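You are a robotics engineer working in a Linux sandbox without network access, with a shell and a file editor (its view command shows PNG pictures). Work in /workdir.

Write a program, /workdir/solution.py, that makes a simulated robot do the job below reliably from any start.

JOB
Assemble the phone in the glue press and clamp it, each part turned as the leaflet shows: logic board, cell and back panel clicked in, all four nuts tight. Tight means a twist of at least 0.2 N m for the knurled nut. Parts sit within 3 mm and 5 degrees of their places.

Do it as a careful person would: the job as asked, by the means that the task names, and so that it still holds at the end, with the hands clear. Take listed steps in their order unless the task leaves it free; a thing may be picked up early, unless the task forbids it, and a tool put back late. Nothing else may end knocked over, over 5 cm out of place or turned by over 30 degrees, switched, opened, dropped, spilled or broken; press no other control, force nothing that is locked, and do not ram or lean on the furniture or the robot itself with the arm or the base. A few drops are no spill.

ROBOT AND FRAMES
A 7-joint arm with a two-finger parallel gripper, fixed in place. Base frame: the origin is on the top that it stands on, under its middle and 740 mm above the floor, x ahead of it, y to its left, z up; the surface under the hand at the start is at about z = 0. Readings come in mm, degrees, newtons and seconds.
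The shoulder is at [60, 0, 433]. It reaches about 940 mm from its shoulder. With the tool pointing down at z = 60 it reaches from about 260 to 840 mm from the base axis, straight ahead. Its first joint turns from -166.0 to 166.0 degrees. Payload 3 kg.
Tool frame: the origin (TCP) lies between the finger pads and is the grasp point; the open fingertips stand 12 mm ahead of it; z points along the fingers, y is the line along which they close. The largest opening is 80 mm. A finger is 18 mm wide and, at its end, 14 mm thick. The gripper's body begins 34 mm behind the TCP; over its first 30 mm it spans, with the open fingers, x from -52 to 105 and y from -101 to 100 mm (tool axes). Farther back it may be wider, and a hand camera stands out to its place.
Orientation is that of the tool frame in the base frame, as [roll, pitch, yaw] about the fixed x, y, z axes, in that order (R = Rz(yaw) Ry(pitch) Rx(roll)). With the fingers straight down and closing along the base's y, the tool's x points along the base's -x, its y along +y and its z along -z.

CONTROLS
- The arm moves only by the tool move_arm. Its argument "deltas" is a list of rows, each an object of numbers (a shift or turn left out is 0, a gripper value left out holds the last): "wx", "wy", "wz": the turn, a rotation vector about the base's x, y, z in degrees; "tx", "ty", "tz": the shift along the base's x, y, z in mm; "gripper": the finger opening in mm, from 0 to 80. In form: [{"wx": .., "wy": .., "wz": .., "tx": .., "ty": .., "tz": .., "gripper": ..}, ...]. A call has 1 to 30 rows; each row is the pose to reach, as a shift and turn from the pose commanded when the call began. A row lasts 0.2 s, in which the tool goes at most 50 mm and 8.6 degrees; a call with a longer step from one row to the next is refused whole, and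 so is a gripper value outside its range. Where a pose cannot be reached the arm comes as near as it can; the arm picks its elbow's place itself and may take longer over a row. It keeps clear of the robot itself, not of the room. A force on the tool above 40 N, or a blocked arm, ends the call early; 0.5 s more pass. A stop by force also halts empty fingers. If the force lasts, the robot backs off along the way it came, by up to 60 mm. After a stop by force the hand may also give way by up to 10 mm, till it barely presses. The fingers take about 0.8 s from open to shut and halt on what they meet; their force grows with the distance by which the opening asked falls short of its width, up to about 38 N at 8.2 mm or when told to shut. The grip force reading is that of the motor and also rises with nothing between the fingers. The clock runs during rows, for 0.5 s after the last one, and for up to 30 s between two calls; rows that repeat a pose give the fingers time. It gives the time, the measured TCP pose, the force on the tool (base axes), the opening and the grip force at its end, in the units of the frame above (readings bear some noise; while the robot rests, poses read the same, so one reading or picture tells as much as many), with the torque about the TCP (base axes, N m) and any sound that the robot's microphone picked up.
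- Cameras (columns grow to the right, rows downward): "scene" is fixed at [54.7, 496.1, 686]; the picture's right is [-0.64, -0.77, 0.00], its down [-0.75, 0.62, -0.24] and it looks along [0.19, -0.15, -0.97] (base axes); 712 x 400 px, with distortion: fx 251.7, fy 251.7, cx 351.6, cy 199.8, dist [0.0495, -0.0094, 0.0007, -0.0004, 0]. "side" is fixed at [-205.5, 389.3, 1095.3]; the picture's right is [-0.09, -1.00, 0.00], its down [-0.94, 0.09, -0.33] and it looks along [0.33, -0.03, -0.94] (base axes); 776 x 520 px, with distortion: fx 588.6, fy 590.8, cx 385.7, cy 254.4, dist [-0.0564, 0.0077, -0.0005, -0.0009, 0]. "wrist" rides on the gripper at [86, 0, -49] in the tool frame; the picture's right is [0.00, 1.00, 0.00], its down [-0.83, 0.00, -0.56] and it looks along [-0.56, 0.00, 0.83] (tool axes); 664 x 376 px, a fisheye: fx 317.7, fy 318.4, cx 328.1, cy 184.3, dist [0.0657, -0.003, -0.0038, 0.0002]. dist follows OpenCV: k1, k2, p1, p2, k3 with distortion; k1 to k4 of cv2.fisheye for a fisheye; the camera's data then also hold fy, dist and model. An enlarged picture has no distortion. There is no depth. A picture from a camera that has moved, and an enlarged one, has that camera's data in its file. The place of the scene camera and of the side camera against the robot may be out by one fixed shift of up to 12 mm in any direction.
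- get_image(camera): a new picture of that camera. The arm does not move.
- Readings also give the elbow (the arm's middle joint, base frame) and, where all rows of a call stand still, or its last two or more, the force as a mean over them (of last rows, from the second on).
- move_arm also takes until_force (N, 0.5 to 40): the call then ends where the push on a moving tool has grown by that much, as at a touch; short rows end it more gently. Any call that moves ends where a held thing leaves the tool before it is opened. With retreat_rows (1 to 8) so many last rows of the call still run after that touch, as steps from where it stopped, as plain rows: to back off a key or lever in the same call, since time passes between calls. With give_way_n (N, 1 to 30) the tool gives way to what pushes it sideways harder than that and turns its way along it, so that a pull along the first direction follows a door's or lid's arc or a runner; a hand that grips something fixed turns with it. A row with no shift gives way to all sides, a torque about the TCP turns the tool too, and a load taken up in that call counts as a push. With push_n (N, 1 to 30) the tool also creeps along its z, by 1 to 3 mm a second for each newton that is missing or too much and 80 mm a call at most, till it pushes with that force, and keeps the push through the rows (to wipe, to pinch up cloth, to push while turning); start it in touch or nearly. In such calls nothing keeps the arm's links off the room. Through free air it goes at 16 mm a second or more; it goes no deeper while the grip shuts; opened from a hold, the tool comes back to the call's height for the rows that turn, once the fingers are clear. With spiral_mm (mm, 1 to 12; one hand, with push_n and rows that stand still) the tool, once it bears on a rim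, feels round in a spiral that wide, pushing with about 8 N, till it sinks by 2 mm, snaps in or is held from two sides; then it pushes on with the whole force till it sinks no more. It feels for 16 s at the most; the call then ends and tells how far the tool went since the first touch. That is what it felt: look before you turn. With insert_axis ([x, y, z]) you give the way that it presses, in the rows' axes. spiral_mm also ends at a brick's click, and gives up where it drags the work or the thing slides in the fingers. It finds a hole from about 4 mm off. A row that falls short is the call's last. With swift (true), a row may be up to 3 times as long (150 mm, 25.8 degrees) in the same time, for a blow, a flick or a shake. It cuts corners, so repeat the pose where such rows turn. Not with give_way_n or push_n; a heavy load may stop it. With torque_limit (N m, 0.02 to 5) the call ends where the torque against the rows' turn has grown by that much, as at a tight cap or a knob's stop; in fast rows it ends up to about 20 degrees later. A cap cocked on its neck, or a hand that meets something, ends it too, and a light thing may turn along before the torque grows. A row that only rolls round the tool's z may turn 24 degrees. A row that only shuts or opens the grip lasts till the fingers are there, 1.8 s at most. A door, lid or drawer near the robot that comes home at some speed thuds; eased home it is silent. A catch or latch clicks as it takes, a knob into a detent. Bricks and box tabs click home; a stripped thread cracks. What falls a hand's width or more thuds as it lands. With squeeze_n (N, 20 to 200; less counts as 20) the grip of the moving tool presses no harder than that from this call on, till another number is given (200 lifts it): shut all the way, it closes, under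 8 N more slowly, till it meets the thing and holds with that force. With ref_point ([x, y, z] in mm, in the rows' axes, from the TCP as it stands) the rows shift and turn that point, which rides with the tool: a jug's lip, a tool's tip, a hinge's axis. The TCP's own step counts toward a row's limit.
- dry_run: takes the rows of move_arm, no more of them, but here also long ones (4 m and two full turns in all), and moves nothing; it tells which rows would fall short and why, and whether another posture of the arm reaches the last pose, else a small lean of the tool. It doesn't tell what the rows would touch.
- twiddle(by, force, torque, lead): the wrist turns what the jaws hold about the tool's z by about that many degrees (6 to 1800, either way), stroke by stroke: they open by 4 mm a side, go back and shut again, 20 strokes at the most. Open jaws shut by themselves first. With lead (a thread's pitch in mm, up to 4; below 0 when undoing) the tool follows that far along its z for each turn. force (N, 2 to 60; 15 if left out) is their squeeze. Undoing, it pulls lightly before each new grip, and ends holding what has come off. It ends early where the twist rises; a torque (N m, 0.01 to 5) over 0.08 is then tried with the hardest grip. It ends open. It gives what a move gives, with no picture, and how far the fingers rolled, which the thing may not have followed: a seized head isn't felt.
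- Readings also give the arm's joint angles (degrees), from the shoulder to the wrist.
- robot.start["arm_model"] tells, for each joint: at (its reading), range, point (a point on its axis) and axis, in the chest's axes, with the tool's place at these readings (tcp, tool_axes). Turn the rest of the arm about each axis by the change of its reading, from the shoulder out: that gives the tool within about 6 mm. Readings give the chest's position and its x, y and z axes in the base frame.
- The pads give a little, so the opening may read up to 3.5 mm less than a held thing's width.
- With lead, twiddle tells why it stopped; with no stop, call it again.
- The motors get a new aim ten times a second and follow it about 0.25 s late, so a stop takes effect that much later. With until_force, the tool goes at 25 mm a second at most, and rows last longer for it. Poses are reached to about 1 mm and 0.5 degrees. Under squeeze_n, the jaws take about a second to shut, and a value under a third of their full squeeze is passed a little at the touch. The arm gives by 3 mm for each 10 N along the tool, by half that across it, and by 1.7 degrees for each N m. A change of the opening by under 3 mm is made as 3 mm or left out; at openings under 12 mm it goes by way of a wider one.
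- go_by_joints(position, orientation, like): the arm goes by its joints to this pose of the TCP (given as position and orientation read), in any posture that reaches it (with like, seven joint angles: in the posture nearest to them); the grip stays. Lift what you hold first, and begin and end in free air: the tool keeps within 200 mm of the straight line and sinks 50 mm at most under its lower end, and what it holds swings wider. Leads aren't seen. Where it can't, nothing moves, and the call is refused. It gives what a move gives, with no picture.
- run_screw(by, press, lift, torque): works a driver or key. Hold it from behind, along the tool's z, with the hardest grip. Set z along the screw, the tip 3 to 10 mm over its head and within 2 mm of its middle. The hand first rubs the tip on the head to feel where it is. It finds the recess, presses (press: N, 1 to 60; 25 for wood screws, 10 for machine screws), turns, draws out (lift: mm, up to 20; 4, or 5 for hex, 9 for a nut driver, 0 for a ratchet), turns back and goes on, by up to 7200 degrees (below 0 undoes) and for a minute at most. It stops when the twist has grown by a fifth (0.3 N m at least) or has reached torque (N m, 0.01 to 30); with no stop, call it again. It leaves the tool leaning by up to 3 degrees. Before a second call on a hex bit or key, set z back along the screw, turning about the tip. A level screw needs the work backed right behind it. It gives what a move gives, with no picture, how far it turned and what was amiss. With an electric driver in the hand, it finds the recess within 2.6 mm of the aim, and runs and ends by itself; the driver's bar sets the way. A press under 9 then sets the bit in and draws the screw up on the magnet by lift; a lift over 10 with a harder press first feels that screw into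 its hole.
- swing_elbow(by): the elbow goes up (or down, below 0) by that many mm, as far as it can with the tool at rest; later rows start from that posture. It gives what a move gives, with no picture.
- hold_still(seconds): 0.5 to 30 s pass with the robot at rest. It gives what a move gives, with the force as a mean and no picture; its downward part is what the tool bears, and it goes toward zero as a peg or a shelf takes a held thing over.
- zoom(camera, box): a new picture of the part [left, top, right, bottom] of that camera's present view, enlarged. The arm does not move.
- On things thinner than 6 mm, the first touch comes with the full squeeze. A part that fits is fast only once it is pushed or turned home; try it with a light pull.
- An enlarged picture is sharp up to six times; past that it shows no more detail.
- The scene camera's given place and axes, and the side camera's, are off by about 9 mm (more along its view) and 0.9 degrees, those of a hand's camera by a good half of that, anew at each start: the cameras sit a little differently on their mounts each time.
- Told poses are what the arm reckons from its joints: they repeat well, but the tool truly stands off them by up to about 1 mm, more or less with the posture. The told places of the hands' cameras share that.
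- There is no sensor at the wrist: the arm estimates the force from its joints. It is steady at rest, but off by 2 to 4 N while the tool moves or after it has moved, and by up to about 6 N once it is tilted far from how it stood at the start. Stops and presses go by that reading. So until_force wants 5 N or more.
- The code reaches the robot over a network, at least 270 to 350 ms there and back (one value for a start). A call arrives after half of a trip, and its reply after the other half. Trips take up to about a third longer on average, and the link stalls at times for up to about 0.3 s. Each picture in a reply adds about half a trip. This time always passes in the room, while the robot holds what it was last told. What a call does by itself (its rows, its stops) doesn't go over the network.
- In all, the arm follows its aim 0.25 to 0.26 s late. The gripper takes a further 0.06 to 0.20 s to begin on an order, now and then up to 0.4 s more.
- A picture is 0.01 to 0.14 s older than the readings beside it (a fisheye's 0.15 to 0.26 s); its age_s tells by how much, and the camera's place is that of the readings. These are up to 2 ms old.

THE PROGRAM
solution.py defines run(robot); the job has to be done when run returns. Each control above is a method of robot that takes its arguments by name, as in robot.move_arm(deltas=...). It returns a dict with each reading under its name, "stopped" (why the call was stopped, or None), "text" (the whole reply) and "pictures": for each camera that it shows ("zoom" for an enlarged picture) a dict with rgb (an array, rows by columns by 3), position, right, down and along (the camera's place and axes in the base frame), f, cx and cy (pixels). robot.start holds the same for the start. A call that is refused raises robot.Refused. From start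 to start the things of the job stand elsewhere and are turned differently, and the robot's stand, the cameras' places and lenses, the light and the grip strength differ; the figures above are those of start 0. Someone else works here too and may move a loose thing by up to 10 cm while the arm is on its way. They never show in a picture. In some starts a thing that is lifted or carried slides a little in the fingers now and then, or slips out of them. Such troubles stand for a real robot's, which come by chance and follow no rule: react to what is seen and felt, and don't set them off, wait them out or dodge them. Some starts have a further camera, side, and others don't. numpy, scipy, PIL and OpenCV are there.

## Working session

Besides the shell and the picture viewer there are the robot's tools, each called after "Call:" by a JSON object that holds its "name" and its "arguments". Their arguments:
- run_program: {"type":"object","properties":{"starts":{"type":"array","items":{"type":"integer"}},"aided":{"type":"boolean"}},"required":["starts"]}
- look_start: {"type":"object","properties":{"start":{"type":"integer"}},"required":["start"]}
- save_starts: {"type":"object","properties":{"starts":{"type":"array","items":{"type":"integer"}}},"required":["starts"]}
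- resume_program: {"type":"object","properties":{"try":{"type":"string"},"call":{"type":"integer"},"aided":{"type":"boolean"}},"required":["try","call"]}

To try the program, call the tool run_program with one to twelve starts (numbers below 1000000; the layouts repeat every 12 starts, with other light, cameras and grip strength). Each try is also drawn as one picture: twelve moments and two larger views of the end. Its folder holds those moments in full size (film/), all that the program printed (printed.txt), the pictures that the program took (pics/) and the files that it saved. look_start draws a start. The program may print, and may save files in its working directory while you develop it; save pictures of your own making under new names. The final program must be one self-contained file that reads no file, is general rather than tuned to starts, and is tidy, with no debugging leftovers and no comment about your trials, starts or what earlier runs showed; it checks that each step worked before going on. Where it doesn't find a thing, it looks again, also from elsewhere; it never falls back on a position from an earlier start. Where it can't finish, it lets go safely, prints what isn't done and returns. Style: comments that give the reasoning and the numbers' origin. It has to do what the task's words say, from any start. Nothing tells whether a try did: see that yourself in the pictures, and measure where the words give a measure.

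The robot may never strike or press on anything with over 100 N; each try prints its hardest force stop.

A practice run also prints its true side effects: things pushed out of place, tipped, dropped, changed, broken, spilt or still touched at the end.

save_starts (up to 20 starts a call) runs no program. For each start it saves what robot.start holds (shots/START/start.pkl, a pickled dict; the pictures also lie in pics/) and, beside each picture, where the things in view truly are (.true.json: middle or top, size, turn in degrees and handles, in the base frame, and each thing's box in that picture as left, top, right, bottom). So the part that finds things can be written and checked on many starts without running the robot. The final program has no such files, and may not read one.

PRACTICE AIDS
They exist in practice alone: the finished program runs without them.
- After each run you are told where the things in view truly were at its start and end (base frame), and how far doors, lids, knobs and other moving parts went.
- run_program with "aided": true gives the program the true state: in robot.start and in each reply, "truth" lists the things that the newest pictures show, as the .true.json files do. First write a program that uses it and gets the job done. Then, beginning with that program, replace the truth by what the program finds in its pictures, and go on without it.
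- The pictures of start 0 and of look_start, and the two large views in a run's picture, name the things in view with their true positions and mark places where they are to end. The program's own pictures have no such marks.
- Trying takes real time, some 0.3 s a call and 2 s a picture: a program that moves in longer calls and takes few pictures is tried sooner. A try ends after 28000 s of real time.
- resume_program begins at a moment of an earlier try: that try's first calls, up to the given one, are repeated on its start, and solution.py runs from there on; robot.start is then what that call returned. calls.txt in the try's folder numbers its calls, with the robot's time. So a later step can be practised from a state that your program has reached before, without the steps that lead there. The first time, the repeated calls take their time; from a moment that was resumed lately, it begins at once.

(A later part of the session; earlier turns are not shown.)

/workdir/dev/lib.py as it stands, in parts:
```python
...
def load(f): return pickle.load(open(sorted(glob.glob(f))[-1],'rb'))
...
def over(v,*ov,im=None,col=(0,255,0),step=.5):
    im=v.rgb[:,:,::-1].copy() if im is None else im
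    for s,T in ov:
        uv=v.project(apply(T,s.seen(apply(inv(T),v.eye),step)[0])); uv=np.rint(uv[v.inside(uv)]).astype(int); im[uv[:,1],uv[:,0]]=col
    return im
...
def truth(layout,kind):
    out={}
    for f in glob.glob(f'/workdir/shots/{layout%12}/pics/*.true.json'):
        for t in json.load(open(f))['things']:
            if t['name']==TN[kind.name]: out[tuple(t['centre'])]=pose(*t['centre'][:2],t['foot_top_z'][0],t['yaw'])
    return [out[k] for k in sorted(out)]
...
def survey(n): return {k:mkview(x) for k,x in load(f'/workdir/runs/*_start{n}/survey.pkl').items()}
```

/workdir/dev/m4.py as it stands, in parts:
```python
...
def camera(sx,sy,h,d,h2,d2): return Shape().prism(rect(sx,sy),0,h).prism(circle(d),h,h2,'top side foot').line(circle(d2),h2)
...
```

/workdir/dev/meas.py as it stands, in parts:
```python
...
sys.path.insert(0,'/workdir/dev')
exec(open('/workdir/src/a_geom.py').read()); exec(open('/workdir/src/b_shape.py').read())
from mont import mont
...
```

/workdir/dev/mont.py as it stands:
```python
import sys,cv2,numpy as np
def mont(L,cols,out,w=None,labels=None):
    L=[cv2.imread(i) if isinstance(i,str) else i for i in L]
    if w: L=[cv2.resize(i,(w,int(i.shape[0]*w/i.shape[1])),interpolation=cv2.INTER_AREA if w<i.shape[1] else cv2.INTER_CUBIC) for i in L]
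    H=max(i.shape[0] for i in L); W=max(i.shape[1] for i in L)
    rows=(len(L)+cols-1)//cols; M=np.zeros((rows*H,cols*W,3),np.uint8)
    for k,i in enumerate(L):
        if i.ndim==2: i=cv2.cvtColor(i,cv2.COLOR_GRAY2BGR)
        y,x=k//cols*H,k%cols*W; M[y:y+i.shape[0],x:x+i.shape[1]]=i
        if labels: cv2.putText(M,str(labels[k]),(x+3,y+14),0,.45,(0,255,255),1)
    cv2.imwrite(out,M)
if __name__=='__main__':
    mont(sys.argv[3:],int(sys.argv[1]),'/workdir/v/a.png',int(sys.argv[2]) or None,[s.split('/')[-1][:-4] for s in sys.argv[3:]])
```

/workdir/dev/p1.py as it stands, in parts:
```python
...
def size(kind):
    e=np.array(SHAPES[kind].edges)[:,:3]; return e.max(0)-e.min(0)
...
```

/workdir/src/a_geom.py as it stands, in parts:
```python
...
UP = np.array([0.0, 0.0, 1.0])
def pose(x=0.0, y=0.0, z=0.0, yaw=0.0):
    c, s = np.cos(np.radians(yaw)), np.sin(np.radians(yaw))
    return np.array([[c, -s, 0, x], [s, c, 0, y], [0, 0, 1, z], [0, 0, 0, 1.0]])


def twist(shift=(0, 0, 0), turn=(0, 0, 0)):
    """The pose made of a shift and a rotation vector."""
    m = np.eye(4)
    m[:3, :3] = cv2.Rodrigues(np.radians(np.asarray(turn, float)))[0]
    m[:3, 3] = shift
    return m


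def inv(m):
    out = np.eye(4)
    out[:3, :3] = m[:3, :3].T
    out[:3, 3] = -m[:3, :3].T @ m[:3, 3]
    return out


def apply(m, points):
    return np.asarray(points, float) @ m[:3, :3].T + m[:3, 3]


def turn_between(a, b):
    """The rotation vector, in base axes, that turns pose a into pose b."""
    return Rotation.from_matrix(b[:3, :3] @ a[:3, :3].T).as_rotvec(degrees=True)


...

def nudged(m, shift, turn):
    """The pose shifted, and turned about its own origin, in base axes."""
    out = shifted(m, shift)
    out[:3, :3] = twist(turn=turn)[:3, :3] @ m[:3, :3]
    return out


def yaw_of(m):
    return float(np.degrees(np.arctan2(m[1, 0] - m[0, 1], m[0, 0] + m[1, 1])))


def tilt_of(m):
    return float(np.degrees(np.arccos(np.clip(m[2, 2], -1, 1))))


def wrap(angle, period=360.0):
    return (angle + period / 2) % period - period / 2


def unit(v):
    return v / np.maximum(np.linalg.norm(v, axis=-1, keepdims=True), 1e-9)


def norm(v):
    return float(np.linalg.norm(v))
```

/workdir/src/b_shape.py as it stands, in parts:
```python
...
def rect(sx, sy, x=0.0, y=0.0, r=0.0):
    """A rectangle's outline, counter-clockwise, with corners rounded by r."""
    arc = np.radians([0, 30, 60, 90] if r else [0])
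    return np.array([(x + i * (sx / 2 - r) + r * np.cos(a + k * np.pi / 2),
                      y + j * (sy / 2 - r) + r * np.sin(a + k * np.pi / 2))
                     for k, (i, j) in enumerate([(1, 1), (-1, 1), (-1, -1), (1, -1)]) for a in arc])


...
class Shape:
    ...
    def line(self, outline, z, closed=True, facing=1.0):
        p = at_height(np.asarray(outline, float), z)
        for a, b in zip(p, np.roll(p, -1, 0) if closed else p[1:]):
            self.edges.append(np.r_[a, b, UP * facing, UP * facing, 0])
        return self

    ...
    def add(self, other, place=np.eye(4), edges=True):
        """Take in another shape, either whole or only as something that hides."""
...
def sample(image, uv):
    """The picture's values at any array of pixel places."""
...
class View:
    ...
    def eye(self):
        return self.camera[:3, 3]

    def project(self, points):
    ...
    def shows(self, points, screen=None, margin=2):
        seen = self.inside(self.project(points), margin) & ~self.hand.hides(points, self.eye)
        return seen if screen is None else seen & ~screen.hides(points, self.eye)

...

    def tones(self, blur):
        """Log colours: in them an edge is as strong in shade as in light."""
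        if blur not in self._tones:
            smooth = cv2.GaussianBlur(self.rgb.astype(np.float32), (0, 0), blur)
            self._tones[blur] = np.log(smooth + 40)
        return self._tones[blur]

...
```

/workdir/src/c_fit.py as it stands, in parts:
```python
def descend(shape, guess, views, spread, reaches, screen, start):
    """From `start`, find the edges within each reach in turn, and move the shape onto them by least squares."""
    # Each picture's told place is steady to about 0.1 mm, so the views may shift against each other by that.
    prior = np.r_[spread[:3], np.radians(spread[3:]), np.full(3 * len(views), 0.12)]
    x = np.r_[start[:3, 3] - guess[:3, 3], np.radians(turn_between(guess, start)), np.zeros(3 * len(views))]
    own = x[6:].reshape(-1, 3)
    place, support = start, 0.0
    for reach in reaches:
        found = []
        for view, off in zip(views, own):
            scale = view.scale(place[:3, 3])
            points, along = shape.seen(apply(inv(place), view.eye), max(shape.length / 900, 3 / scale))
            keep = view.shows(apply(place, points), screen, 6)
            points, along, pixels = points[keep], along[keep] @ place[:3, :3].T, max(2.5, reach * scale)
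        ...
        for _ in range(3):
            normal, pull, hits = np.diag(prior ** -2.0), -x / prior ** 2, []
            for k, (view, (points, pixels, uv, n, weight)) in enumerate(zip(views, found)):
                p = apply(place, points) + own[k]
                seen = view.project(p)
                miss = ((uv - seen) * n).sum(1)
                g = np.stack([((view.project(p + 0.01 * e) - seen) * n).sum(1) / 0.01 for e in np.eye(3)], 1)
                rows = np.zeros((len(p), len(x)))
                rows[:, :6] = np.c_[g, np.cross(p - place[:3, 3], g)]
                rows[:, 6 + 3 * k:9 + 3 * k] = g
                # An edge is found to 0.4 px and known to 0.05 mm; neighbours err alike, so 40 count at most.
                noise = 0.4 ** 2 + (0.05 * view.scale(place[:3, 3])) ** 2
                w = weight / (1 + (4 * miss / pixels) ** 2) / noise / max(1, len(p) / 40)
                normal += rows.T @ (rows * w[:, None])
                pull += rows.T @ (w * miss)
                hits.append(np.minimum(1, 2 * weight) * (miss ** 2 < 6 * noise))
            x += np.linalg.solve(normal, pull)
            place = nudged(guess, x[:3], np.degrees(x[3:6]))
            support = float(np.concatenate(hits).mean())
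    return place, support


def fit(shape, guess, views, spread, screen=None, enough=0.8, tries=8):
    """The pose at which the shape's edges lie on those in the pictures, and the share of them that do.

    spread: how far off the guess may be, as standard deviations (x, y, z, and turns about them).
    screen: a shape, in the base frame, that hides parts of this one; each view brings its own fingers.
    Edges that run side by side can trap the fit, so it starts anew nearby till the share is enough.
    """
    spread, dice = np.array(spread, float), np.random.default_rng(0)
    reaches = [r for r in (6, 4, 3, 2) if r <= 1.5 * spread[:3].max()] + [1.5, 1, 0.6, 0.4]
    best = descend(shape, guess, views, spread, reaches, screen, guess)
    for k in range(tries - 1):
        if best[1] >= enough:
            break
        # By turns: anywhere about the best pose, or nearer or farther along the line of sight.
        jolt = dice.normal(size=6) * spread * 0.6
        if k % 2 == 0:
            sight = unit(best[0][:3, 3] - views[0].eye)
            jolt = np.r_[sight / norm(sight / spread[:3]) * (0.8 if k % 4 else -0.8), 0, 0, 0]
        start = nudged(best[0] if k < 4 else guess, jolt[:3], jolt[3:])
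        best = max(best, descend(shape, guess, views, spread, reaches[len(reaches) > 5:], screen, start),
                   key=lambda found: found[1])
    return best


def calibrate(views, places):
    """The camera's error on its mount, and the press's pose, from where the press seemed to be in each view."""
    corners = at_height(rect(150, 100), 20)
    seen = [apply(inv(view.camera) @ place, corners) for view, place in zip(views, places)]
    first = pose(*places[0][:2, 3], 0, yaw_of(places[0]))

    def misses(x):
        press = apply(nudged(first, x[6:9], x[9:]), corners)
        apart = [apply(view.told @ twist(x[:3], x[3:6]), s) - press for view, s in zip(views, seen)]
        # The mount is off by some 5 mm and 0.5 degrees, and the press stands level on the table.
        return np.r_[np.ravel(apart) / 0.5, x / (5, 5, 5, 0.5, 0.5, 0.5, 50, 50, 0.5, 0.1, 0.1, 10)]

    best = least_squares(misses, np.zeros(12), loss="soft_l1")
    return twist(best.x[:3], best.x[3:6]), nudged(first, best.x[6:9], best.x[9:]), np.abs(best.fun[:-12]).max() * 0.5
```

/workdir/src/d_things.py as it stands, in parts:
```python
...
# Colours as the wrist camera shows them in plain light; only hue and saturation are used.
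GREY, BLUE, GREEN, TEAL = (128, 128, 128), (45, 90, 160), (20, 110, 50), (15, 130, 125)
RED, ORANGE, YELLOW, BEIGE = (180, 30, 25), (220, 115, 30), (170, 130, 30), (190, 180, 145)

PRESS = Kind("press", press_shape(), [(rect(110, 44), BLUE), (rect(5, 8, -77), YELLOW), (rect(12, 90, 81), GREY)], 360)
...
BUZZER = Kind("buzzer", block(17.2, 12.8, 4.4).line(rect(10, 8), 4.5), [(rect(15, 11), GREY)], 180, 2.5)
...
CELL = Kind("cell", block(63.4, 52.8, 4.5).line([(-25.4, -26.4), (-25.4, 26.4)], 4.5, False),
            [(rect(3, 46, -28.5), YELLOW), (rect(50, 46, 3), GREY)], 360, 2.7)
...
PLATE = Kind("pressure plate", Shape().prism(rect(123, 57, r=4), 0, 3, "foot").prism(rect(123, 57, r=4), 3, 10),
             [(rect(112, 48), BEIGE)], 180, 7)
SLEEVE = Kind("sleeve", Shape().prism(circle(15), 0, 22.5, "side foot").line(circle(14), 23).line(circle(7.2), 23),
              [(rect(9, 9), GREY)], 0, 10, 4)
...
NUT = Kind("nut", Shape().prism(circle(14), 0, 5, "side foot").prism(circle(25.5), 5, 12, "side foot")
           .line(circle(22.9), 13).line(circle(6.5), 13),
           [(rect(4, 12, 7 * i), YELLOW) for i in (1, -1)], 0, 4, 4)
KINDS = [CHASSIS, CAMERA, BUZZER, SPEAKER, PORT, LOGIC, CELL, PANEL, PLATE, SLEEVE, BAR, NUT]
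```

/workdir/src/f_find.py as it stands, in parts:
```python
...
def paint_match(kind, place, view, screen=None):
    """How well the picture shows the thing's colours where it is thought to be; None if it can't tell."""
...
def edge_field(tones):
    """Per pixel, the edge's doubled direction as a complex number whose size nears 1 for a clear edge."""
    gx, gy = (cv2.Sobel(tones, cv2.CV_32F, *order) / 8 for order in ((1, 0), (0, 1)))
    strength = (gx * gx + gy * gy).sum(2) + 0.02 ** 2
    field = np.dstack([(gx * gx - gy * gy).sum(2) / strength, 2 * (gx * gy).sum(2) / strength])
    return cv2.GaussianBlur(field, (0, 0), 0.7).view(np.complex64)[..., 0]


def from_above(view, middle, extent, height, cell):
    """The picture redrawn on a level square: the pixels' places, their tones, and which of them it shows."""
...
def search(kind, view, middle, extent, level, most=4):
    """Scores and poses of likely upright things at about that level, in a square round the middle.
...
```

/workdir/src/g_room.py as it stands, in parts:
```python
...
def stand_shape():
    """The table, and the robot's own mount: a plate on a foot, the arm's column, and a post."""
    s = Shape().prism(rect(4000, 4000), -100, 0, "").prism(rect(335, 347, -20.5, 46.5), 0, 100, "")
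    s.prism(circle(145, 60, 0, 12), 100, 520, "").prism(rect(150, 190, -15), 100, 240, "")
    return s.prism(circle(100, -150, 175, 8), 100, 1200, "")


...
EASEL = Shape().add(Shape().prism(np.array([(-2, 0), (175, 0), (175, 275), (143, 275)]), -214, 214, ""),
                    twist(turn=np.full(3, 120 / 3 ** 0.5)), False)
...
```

```bash
cd /workdir && python3 - <<'E'
p='/workdir/src/d_things.py'; s=open(p).read()
s=s.replace('''GREY, BLUE, GREEN, TEAL = (128, 128, 128), (45, 90, 160), (20, 110, 50), (15, 130, 125)
RED, ORANGE, YELLOW, BEIGE = (180, 30, 25), (220, 115, 30), (170, 130, 30), (190, 180, 145)''','''GREY, BLUE, GREEN, TEAL = (128, 128, 128), (55, 85, 135), (60, 105, 75), (58, 150, 143)
RED, ORANGE, YELLOW, BEIGE = (170, 62, 56), (215, 135, 70), (160, 130, 60), (170, 163, 137)''')
open(p,'w').write(s)
E
cat > dev/t3.py <<'E'
exec(open('/workdir/dev/lib.py').read())
rows=[]
for n in map(int,sys.argv[1:]):
    S=survey(n); P=S['P']; scr=stand_shape(); scr.solids=scr.solids[1:]; scr.add(EASEL,S['Lf'],False).add(PRESS.hull,P,False); tt={}
    for iv,v in enumerate(S['scan']):
        x,y=[(-400,190),(-400,-80),(-200,-80),(-200,190),(0,190),(0,-80),(200,-80),(200,190),(400,190),(400,-80)][iv]; mid=apply(P,(x,y,10))
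        for kind in KINDS:
            t=time.time(); level=4 if kind.period==0 else 16
            found=search(kind,v,mid,480,level,6 if kind.period==0 else 3); tt[kind.name]=tt.get(kind.name,0)+time.time()-t
            for s,T in found:
                if not v.shows(apply(T,[(0,0,kind.top)]),scr)[0]: continue
                T2,sup=fit(kind.shape,T,[v],(2,2,4 if kind.period==0 else 1,.3,.3,4),scr,tries=1)
                pm=paint_match(kind,T2,v,scr); tr=[(norm(U[:2,3]-T2[:2,3]),abs(wrap(yaw_of(U)-yaw_of(T2),kind.period or 1))) for U in truth(n,kind)]
                rows.append((n,iv,kind.name,s,sup,pm or 0,*min(tr),T2))
    print(n,{k:round(x,1) for k,x in tt.items()})
pickle.dump(rows,open(f'/tmp/rows{sys.argv[1]}.pkl','wb'))
E
(python3 dev/t3.py 0 1 2 3 4 5 & python3 dev/t3.py 6 7 8 9 10 11; wait) | tail -3
cat > dev/t4.py <<'E'
exec(open('/workdir/dev/lib.py').read())
rows=load('/tmp/rows0.pkl')+load('/tmp/rows6.pkl')
for kind in KINDS:
    R=[r for r in rows if r[2]==kind.name]; A=np.array([r[3:8] for r in R]); N=np.array([r[0] for r in R])
    t=(A[:,3]<6)&(A[:,4]<10); f=A[:,3]>12; w=(A[:,3]<6)&~t
    q=lambda a,p:np.percentile(a,p).round(2) if len(a) else '-'
    sc=A[:,0]*A[:,1]*A[:,2]**.5
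    print(f'{kind.name:14s} true {t.sum()} s{q(A[t,0],[10,50])} sup{q(A[t,1],[10,50])} pm{q(A[t,2],[10,50])} | false {f.sum()} s{q(A[f,0],[90,100])} sup{q(A[f,1],[90,100])} pm{q(A[f,2],[90,100])} wrongyaw {w.sum()} | worst best-true {min(sc[t&(N==n)].max(initial=0) for n in range(12)):.2f} best false {sc[f].max(initial=0):.2f}')
E
python3 dev/t4.py
```

```text
3 {'chassis': 0.3, 'camera': 1.9, 'buzzer': 3.5, 'speaker': 1.8, 'port board': 0.9, 'logic board': 0.4, 'cell': 0.7, 'back panel': 0.1, 'pressure plate': 0.2, 'sleeve': 1.2, 'bar': 0.2, 'nut': 1.1}
4 {'chassis': 0.4, 'camera': 1.6, 'buzzer': 3.9, 'speaker': 1.8, 'port board': 2.7, 'logic board': 0.6, 'cell': 0.7, 'back panel': 0.2, 'pressure plate': 0.2, 'sleeve': 1.3, 'bar': 0.2, 'nut': 1.0}
5 {'chassis': 0.4, 'camera': 1.7, 'buzzer': 3.7, 'speaker': 1.7, 'port board': 4.2, 'logic board': 0.5, 'cell': 0.6, 'back panel': 0.1, 'pressure plate': 0.2, 'sleeve': 1.2, 'bar': 0.2, 'nut': 1.0}
chassis        true 38 s[0.31 0.58] sup[0.58 0.82] pm[0.97 0.99] | false 107 s[0.26 0.32] sup[0.48 0.78] pm[0.88 0.99] wrongyaw 0 | worst best-true 0.41 best false 0.22
camera         true 32 s[0.67 0.77] sup[0.72 0.85] pm[0.8  0.92] | false 184 s[0.38 0.64] sup[0.56 0.72] pm[0.63 0.77] wrongyaw 0 | worst best-true 0.57 best false 0.19
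buzzer         true 33 s[0.59 0.71] sup[0.71 0.85] pm[0.93 0.98] | false 263 s[0.61 0.68] sup[0.67 0.8 ] pm[0.99 1.  ] wrongyaw 0 | worst best-true 0.55 best false 0.48
speaker        true 36 s[0.83 0.86] sup[0.81 0.89] pm[0.85 0.98] | false 219 s[0.52 0.57] sup[0.52 0.63] pm[0.54 0.68] wrongyaw 0 | worst best-true 0.68 best false 0.25
port board     true 39 s[0.37 0.5 ] sup[0.7  0.77] pm[0.82 0.96] | false 54 s[0.28 0.32] sup[0.38 0.43] pm[0.55 0.78] wrongyaw 0 | worst best-true 0.37 best false 0.09
logic board    true 24 s[0.6  0.65] sup[0.73 0.78] pm[0.71 0.94] | false 61 s[0.31 0.33] sup[0.35 0.45] pm[0.27 0.31] wrongyaw 0 | worst best-true 0.43 best false 0.07
cell           true 19 s[0.68 0.72] sup[0.79 0.89] pm[0.9  0.98] | false 179 s[0.47 0.55] sup[0.64 0.88] pm[0.53 0.87] wrongyaw 1 | worst best-true 0.00 best false 0.24
back panel     true 20 s[0.74 0.77] sup[0.96 0.99] pm[0.96 0.99] | false 76 s[0.4  0.49] sup[0.59 0.87] pm[0.92 0.95] wrongyaw 5 | worst best-true 0.73 best false 0.24
pressure plate true 33 s[0.55 0.88] sup[0.54 0.81] pm[0.97 1.  ] | false 152 s[0.54 0.72] sup[0.59 0.84] pm[0.94 1.  ] wrongyaw 0 | worst best-true 0.71 best false 0.41
sleeve         true 122 s[0.68 0.85] sup[0.65 0.77] pm[0.8  0.95] | false 405 s[0.67 0.9 ] sup[0.54 0.71] pm[0.99 1.  ] wrongyaw 0 | worst best-true 0.57 best false 0.42
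bar            true 60 s[0.64 0.8 ] sup[0.53 0.86] pm[1. 1.] | false 101 s[0.62 0.69] sup[0.67 0.78] pm[1. 1.] wrongyaw 0 | worst best-true 0.75 best false 0.46
nut            true 27 s[0.79 0.87] sup[0.64 0.73] pm[0.98 1.  ] | false 336 s[0.88 0.96] sup[0.78 1.  ] pm[1. 1.] wrongyaw 0 | worst best-true 0.53 best false 0.90
```

```bash
cd /workdir && cat > dev/t5.py <<'E'
exec(open('/workdir/dev/lib.py').read())
rows=load('/tmp/rows0.pkl')+load('/tmp/rows6.pkl'); ims=[]; lab=[]
for n in range(12):
    S=survey(n); R=sorted([r for r in rows if r[0]==n and r[2]=='nut'],key=lambda r:-r[3]*r[5]); got=[]
    for r in R:
        if any(norm(r[8][:2,3]-g)<22 for g in got): continue
        got.append(r[8][:2,3]); v=S['scan'][r[1]]; u=v.project(apply(r[8],(0,0,7)))
        ims.append(cv2.getRectSubPix(over(v),(90,90),tuple(map(float,u)))); lab.append(f'{n} {r[3]:.2f} {r[4]:.2f}')
        if len(got)==6: break
    while len(got)<6: got.append(0); ims.append(np.zeros((90,90,3),np.uint8)); lab.append('')
mont(ims,12,'v/a.png',160,lab)
E
python3 dev/t5.py
```

```text
(no output)
```

View /workdir/v/a.png

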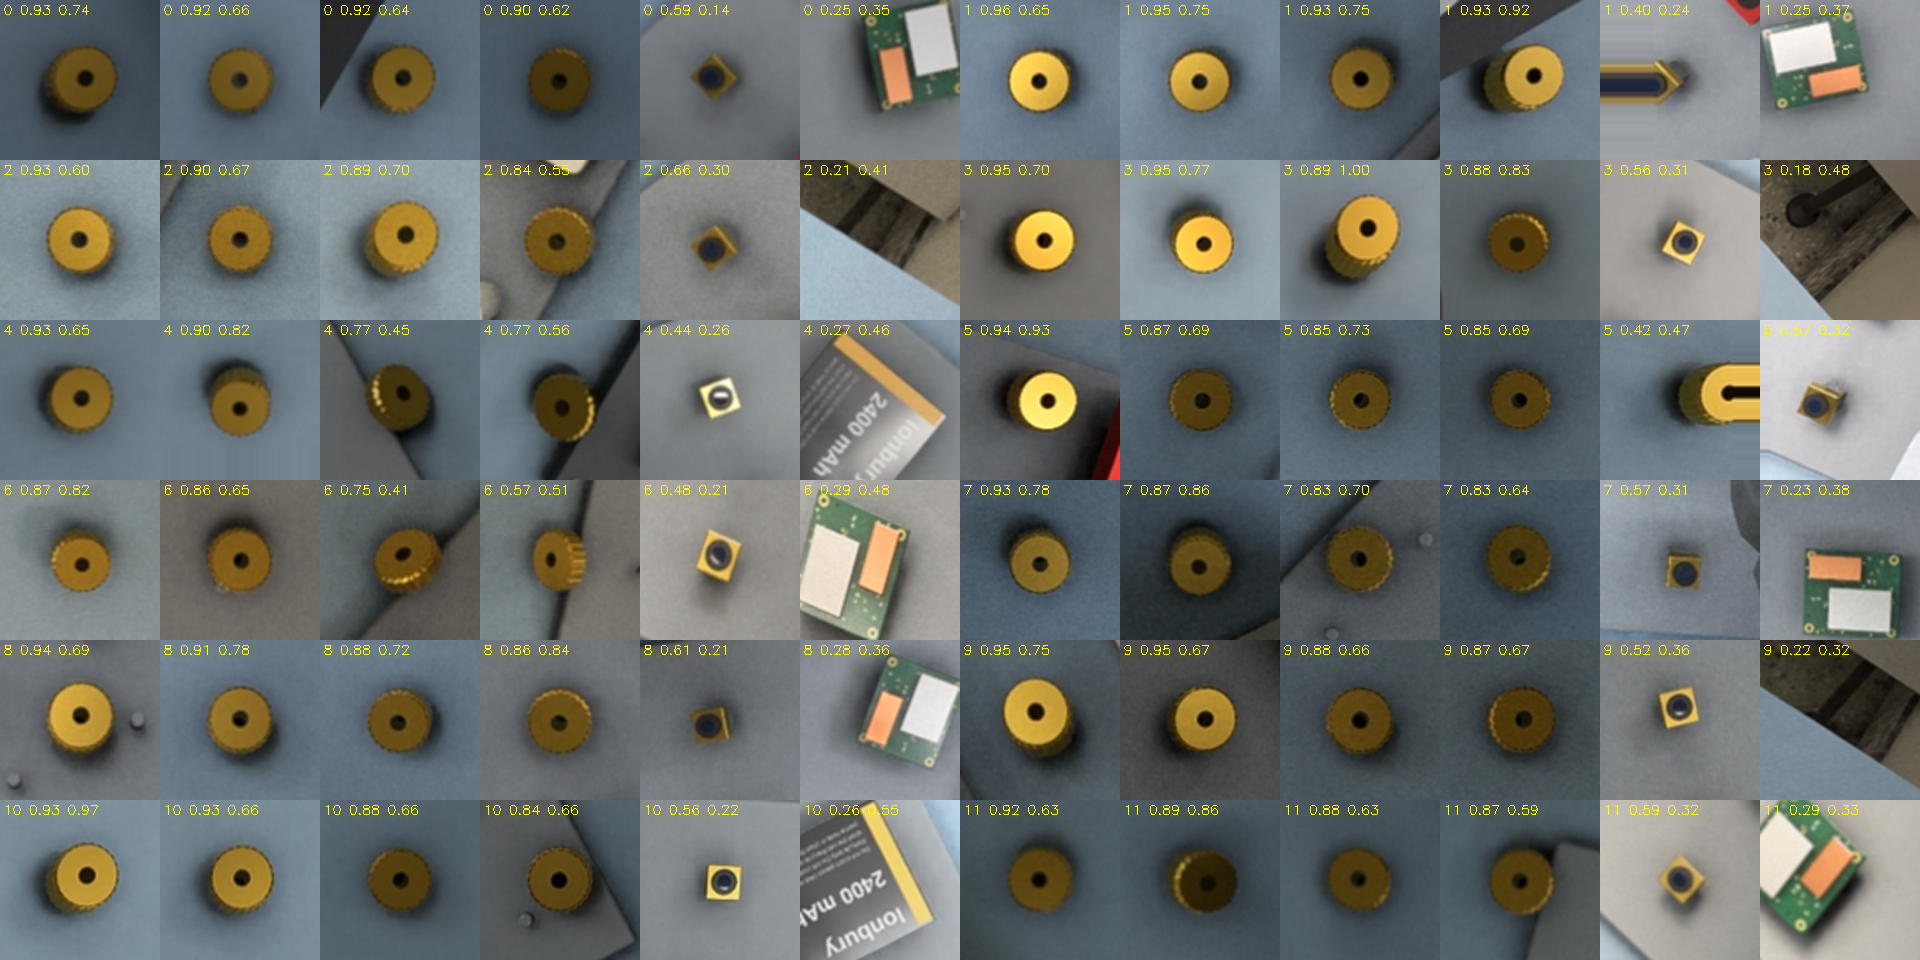

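```bash
cd /workdir && cat > dev/t6.py <<'E'
exec(open('/workdir/dev/lib.py').read())
ims=[]
for n,ivs in ((8,(6,8,9)),(7,(9,))):
    S=survey(n); T=truth(n,PLATE)[0]; T,s=fit(PLATE.shape,T,[v for v in S['scan'] if v.shows(apply(T,[(0,0,10)]),None,60)[0]],(1,1,.3,.1,.1,1)); T[2,3]=0
    for iv in ivs:
        v=S['scan'][iv]; xs=np.arange(-90,270,.5); ys=np.arange(60,-220,-.5)
        g=apply(T,np.dstack(np.meshgrid(xs,ys,[8.]))); im=sample(v.rgb,v.project(g))[:,:,::-1].copy(); im=cv2.convertScaleAbs(im,alpha=1.8)
        for x in range(-50,270,50): cv2.line(im,((x+90)*2,0),((x+90)*2,560),(0,255,0),1); cv2.putText(im,str(x),((x+90)*2,12),0,.4,(0,255,255))
        for y in range(-200,60,50): cv2.line(im,(0,(60-y)*2),(720,(60-y)*2),(0,255,0),1); cv2.putText(im,str(y),(0,(60-y)*2),0,.4,(0,255,255))
        ims.append(im); print(apply(inv(T),v.eye))
mont(ims,2,'v/a.png')
E
python3 dev/t6.py; cp runs/013_start11/film/00_432s.png v/b.png
```

```text
[  6.39 -92.9  341.54]
[179.75 191.96 340.82]
[203.01 -77.04 341.76]
[162.6  -64.51 344.03]
```

View /workdir/v/a.png

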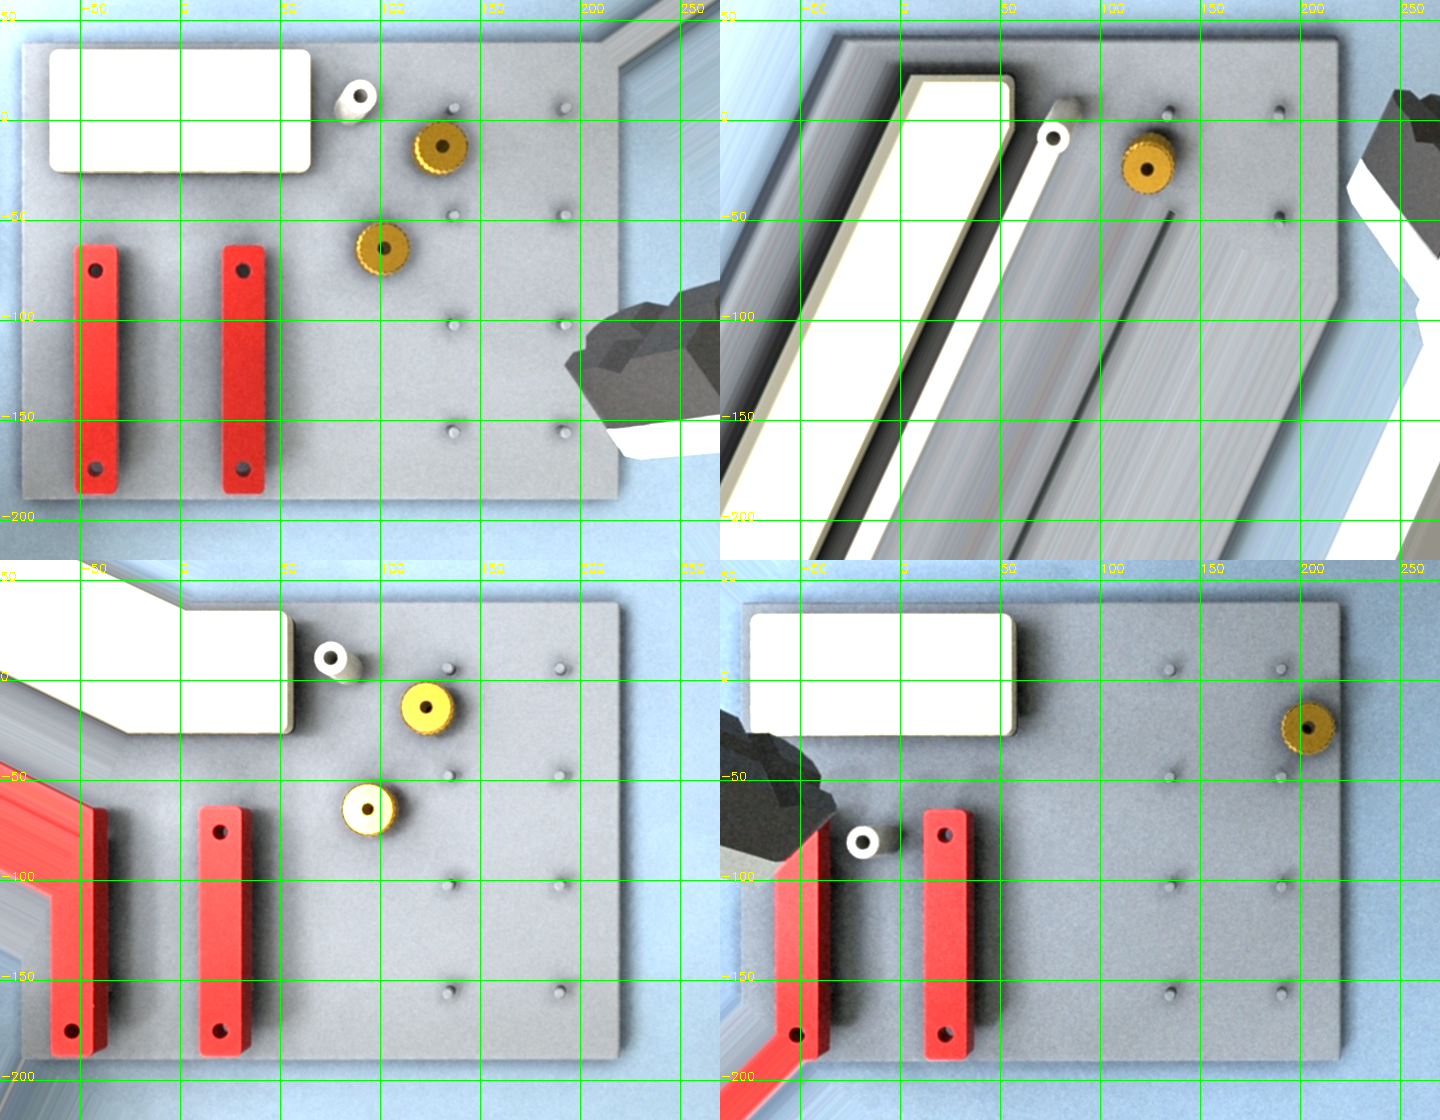

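```bash
cd /workdir && python3 -c "
import cv2; i=cv2.imread('runs/013_start11/film/11_1023s.png'); print(i.shape); cv2.imwrite('v/a.png',cv2.resize(i,None,fx=1.6,fy=1.6))"
```

```text
(400, 640, 3)
```

View /workdir/v/a.png

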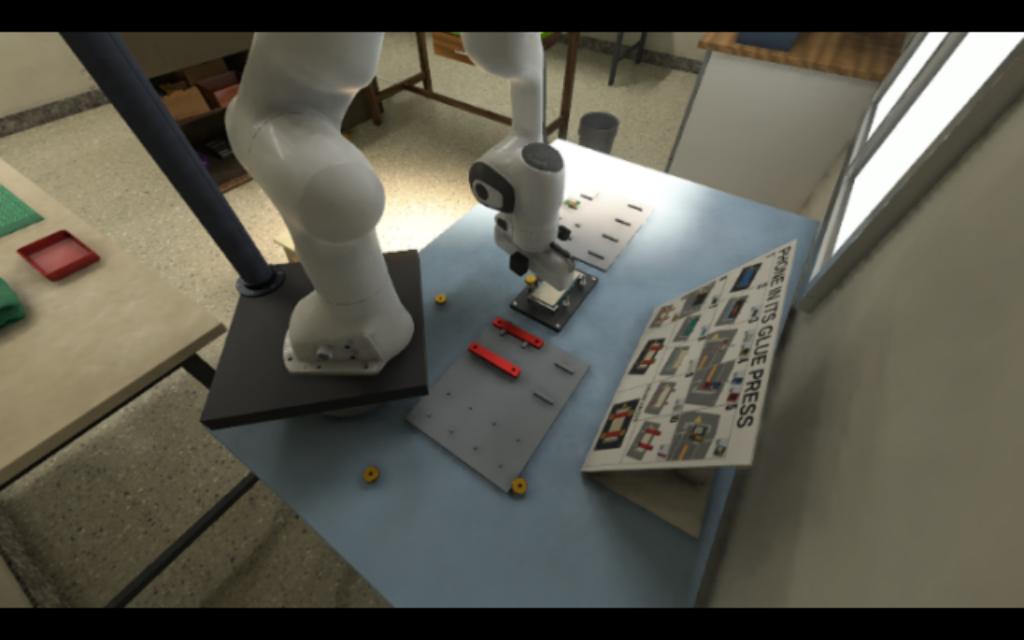

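```bash
cd /workdir
python3 - <<'E'
exec(open('/workdir/dev/lib.py').read())
import json
# how a zoom box maps to the pinhole picture
print(open('runs/017_start0/pics/003_zoom.json').read()[:700])
E
python3 - <<'E'
p='/workdir/src/c_fit.py'; s=open(p).read()
s=s.replace('''                rows[:, :6] = np.c_[g, np.cross(p - place[:3, 3], g)]
''','''                rows[:, :6] = np.c_[g @ guess[:3, :3], np.cross(p - place[:3, 3], g) @ guess[:3, :3]]
''')
s=s.replace('''    x = np.r_[start[:3, 3] - guess[:3, 3], np.radians(turn_between(guess, start)), np.zeros(3 * len(views))]
''','''    x = np.r_[apply(inv(guess), start[:3, 3]), np.radians(turn_between(np.eye(4), inv(guess) @ start)),
              np.zeros(3 * len(views))]
''')
s=s.replace("place = nudged(guess, x[:3], np.degrees(x[3:6]))","place = guess @ twist(x[:3], np.degrees(x[3:6]))")
s=s.replace("as standard deviations (x, y, z, and turns about them).","as standard deviations along and about its own axes.")
s=s.replace("sight = unit(best[0][:3, 3] - views[0].eye)","sight = unit(apply(inv(best[0]), views[0].eye))")
s=s.replace("start = nudged(best[0] if k < 4 else guess, jolt[:3], jolt[3:])","start = (best[0] if k < 4 else guess) @ twist(jolt[:3], jolt[3:])")
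s=s.replace('''apply(nudged(first, x[6:9], x[9:]), corners)''','''apply(first @ twist(x[6:9], x[9:]), corners)''')
s=s.replace("nudged(first, best.x[6:9], best.x[9:])","first @ twist(best.x[6:9], best.x[9:])")
open(p,'w').write(s)
p='/workdir/src/a_geom.py'; s=open(p).read()
i=s.index('def nudged'); j=s.index('def yaw_of'); s=s[:i]+s[j:]
open(p,'w').write(s)

p='/workdir/src/f_find.py'; s=open(p).read()
s+='''

def examine(kind, guess, views, screen, spread=(3, 3, 5, 1, 1, 4)):
    """The pose of a thing near the guess, whichever way it is turned or tipped, and how sure that is, 0 to 1."""
    views = [view for view in views if view.shows(apply(guess, [(0, 0, kind.top)]), screen, 10)[0]]

    def judge(start, spread, tries):
        place, support = fit(kind.shape, start, views, spread, screen, 0.75, tries)
        paints = [m for m in (paint_match(kind, place, view, screen) for view in views) if m is not None]
        return place, support * max(paints, default=0.5) ** 0.5       # glare can wash out any one view

    def surest(found):
        return max(found, key=lambda f: f[1])

    if not views:
        return guess, 0.0
    best = surest(judge(guess @ pose(yaw=yaw), spread, 3) for yaw in ((0, 180) if kind.period == 360 else (0,)))
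    if 0.15 < best[1] < 0.7:
        middle, loose = UP * kind.top / 2, (3, 3, 4, 10, 10, 5)
        upright = pose(*apply(best[0], middle), yaw_of(best[0]))
        tipped = surest(judge(upright @ twist(turn=pose(yaw=yaw)[:3, 0] * tip) @ twist(-middle), loose, 1)
                        for tip in ((15,) if kind.period else (22, 48)) for yaw in range(0, 360, 45))
        tipped = surest([tipped, judge(tipped[0], loose, 5)])
        if tipped[1] > best[1] + 0.05:
            return tipped
    return best


def sightings(kind, views, screen):
    """Places where the views may show such a thing, the surest first."""
    hits = []
    for view in views:
        middle, extent = view.field()
        for score, place in search(kind, view, middle, extent, 16 if kind.period else 4, kind.count + 3):
            if score > 0.25 and view.shows(apply(place, [(0, 0, kind.top)]), screen, 10)[0]:
                hits.append((score, place))
    found = []
    for score, guess in sorted(hits, key=lambda hit: -hit[0]):
        fresh = all(norm(guess[:2, 3] - place[:2, 3]) > 0.6 * min(kind.size[:2]) for _, place in found)
        if fresh and len(found) < kind.count + 3:
            place, sure = examine(kind, guess, views, screen)
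            found.append((sure * score ** 0.5, place))
    return sorted(found, key=lambda f: -f[0])


def is_bare(view, spot, radius):
    """Whether the picture shows no edge within the radius."""
    grid, tones, shown = from_above(view, spot, 2 * radius, 0, 2)
    return shown.all() and np.abs(edge_field(tones)).max() < 0.3
'''
open(p,'w').write(s)
p='/workdir/src/b_shape.py'; s=open(p).read()
s=s.replace('''    def tones(self, blur):''','''    def field(self):
        """The middle and the width of a square on the table that takes in an undistorted picture."""
        rays = np.c_[(rect(*self.size) + self.size / 2 - self.centre) / self.f, np.ones(4)] @ self.camera[:3, :3].T
        rays = unit(rays)
        corners = self.eye[:2] + rays[:, :2] * self.eye[2] / np.maximum(-rays[:, 2:], 0.6)
        return (corners.max(0) + corners.min(0)) / 2, np.ptp(corners, axis=0).max()

    def tones(self, blur):''')
open(p,'w').write(s)
E
cat > dev/t7.py <<'E'
exec(open('/workdir/dev/lib.py').read())
out={}
for n in map(int,sys.argv[1:]):
    S=survey(n); P=S['P']; scr=stand_shape(); scr.solids=scr.solids[1:]; scr.add(EASEL,S['Lf'],False).add(PRESS.hull,P,False); t=time.time(); line=''; out[n]={}
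    for kind in KINDS:
        F=sightings(kind,S['scan'],scr); out[n][kind.name]=F; line+=f' {kind.name[:4]}'
        for k,(s,T) in enumerate(F[:kind.count+1]):
            d,U=min(((norm(U[:2,3]-T[:2,3]),U) for U in truth(n,kind)),key=lambda x:x[0])
            if k==kind.count: line+=f'/{s:.2f}'
            else:
                line+=f' {s:.2f}'
                if kind is not NUT and (norm(U[:3,3]-T[:3,3])>2 or abs(wrap(yaw_of(U)-yaw_of(T),kind.period or 1))>3): line+=f'!{(T-U)[:3,3].round()},{yaw_of(inv(U)@T):.0f}'
                if tilt_of(T)>4: line+=f'(t{tilt_of(T):.0f})'
    print(n,round(time.time()-t),line,flush=True)
pickle.dump(out,open(f'/tmp/sight{sys.argv[1]}.pkl','wb'))
E
export OMP_NUM_THREADS=1; (python3 dev/t7.py 0 1 2 3 4 5 & python3 dev/t7.py 6 7 8 9 10 11; wait)
```

```text
{"position": [228.3, 407.4, 439.9], "right": [-0.0046, 1.0, 0.0027], "down": [0.997, 0.0044, 0.0769], "along": [0.0769, 0.003, -0.997], "f": 875.8, "cx": 336.8, "cy": 404.1, "age_s": 0.21}
0 72  chas 0.62 came 0.68/0.18 buzz 0.68/0.51 spea 0.77/0.24 port 0.55/0.11 logi 0.60/0.09 cell 0.78/0.34 back 0.80/0.36 pres 0.75/0.58 slee 0.70![ 1. -1.  2.],-137 0.65 0.64 0.64/0.58 bar 0.79 0.69/0.56 nut 0.75 0.71 0.69 0.68/0.20
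6 73  chas 0.69/0.26 came 0.72/0.16 buzz 0.57/0.48 spea 0.81/0.19 port 0.57/0.12 logi 0.58/0.11 cell 0.70/0.26 back 0.84/0.34 pres 0.83/0.64 slee 0.61 0.57 0.57![-1.  1.  2.],63 0.53![1. 0. 3.],38/0.41 bar 0.74 0.67/0.54 nut 0.75(t44) 0.73 0.65(t50) 0.57/0.16
1 72  chas 0.67 came 0.76/0.20 buzz 0.79/0.51 spea 0.79/0.28 port 0.57 logi 0.60/0.09 cell 0.32![-3. -5. -5.],180/0.32 back 0.85/0.35 pres 0.85/0.36 slee 0.83![1. 1. 4.],62 0.76![1. 0. 1.],-72 0.73 0.69/0.56 bar 0.72 0.69/0.52 nut 0.86 0.76 0.74 0.73/0.18
7 73  chas 0.75/0.27 came 0.62/0.24 buzz 0.72/0.49 spea 0.70/0.26 port 0.55![ 2.  0. -2.],1/0.09 logi 0.58/0.07 cell 0.68/0.38 back 0.85/0.38 pres 0.77/0.57 slee 0.82![ 1. -1.  2.],-37 0.75 0.67 0.65/0.63 bar 0.86 0.80/0.54 nut 0.79(t12) 0.75 0.69 0.68/0.10
2 85  chas 0.55![ 1. -1. -2.],1/0.19 came 0.50![ 2. -0. -3.],-177/0.32 buzz 0.79![3. 1. 2.],-180/0.55 spea 0.59![ 2. -0. -3.],-179/0.22 port 0.42![ 2.  0. -3.],2/0.11 logi 0.49![ 4. -0.  1.],1/0.10 cell 0.58![3. 0. 1.],1/0.32 back 0.78/0.37 pres 0.70![ 2. -1. -4.],-180/0.26 slee 0.62![ 0. -2. -3.],-128 0.61![ 3. -4. -2.],17 0.54![-2.  0. -1.],-77(t23) 0.50![ 4. -1.  6.],-73/0.50 bar 0.70![ 2. -0. -3.],-180 0.64![ 2. -0.  2.],-180/0.54 nut 0.69 0.64 0.59(t21) 0.59/0.33
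8 87  chas 0.72 came 0.70/0.36 buzz 0.83/0.58 spea 0.82/0.26 port 0.56/0.18 logi 0.59/0.10 cell 0.83/0.46 back 0.86/0.36 pres 0.70/0.62 slee 0.82 0.77![-1.  0.  2.],72 0.75![-1.  2.  1.],32 0.69/0.60 bar 0.84 0.77/0.53 nut 0.73 0.73 0.71 0.69/0.21
3 65  chas 0.68![ 1.  1. -2.],-0 came 0.65![ 0. -0. -2.],-180/0.37 buzz 0.59![2. 1. 4.],177(t22)/0.49 spea 0.61/0.23 port 0.46/0.13 logi 0.58/0.11 cell 0.67![-1. -1.  9.],-1(t11)/0.33 back 0.81![1. 1. 2.],-0/0.32 pres 0.77/0.60 slee 0.66![2. 1. 2.],-113 0.64 0.60 0.57/0.40 bar 0.88 0.76/0.57 nut 0.74 0.72 0.70 0.70/0.25
9 85  chas 0.58![ 2. -0. -1.],-0/0.21 came 0.76![ 3.  1. -1.],179/0.34 buzz 0.58![2. 1. 1.],179/0.50 spea 0.72![ 3.  0. -2.],179/0.27 port 0.54![ 2. -0.  0.],2/0.14 logi 0.63![ 3.  1. -1.],0/0.10 cell 0.73![ 4.  0. -1.],-1/0.32 back 0.80![ 4. -1. -2.],-1/0.40 pres 0.58![ 2. -3. -1.],180/0.29 slee 0.78![3. 2. 1.],-165 0.69![ 3. -0.  1.],150 0.58![4. 2. 6.],-61 0.56![ 3. -1.  2.],123/0.52 bar 0.84![ 2.  1. -0.],180 0.66![2. 0. 2.],180/0.59 nut 0.65 0.60 0.57 0.52/0.23
4 66  chas 0.67![-2. -0.  1.],-0/0.23 came 0.69/0.20 buzz 0.68/0.54 spea 0.78![-1. -2.  0.],-180/0.26 port 0.56![-1. -2.  1.],1/0.17 logi 0.60/0.13 cell 0.75![-2. -1.  1.],0/0.31 back 0.88/0.34 pres 0.89/0.64 slee 0.72 0.69![-1. -1.  2.],40 0.66 0.65/0.50 bar 0.77 0.74/0.54 nut 0.77 0.74(t29) 0.73(t41) 0.70/0.31
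10 62  chas 0.72 came 0.78/0.22 buzz 0.76/0.54 spea 0.83/0.24 port 0.58/0.06 logi 0.65/0.09 cell 0.82/0.48 back 0.87/0.37 pres 0.78/0.36 slee 0.77 0.74 0.71 0.68/0.49 bar 0.88 0.79/0.54 nut 0.79 0.69 0.68 0.66/0.19
5 75  chas 0.67![ 0.  1. -2.],-1/0.24 came 0.52![-2.  0. -4.],-178/0.13 buzz 0.52/0.51 spea 0.59/0.21 port 0.53/0.15 logi 0.52![-1.  1. -1.],-0/0.12 cell 0.63/0.33 back 0.73![ 1.  2. -2.],-1/0.32 pres 0.75/0.40 slee 0.73![ 0.  1. -2.],56 0.66 0.61 0.53![569. 514.  -9.],-39(t22)/0.50 bar 0.75![ 0. -0. -2.],180 0.72![ 1.  1. -2.],180/0.57 nut 0.71 0.66 0.60(t12) 0.57/0.20
11 72  chas 0.61/0.19 came 0.62/0.26 buzz 0.71/0.54 spea 0.76/0.22 port 0.50/0.07 logi 0.54/0.14 cell 0.78/0.29 back 0.81/0.32 pres 0.75![-1.  2.  1.],-180/0.38 slee 0.64 0.60![-0.  2.  4.],-10 0.59![-0.  1.  2.],77 0.58/0.46 bar 0.69 0.56/0.46 nut 0.83(t17) 0.76(t14) 0.67 0.64/0.19
```

```bash
cd /workdir && cat > dev/t8.py <<'E'
exec(open('/workdir/dev/lib.py').read())
O={**load('/tmp/sight0.pkl'),**load('/tmp/sight6.pkl')}; ims=[]; lab=[]
def crop(n,kind,T,s,half=40):
    V=[v for v in S['scan'] if v.shows(apply(T,[(0,0,kind.top)]),None,10)[0]] or S['scan']
    v=min(V,key=lambda v:norm(v.eye-T[:3,3])); u=v.project(apply(T,(0,0,kind.top)))
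    ims.append(cv2.getRectSubPix(over(v,(kind.shape,T),step=2),(2*half,2*half),tuple(map(float,u)))); lab.append(f'{n} {kind.name[:5]} {s:.2f}')
for kind in (BUZZER,SLEEVE):
  for n in range(12):
    S=survey(n); s,T=O[n][kind.name][kind.count]; crop(n,kind,T,s)
for n in range(12):
    S=survey(n); s,T=O[n]['buzzer'][0]; crop(n,BUZZER,T,s)
S=survey(1); crop(1,CELL,truth(1,CELL)[0],0,90); crop(1,CELL,O[1]['cell'][0][1],0,90)
S=survey(5); crop(5,SLEEVE,truth(5,SLEEVE)[0],0,90)
for n,k in ((6,0),(6,2),(4,1),(4,2),(11,0),(11,1),(7,0),(5,2),(2,2)): S=survey(n); crop(n,NUT,O[n]['nut'][k][1],0)
mont(ims,12,'v/a.png',165,lab)
E
python3 dev/t8.py
```

```text
(no output)
```

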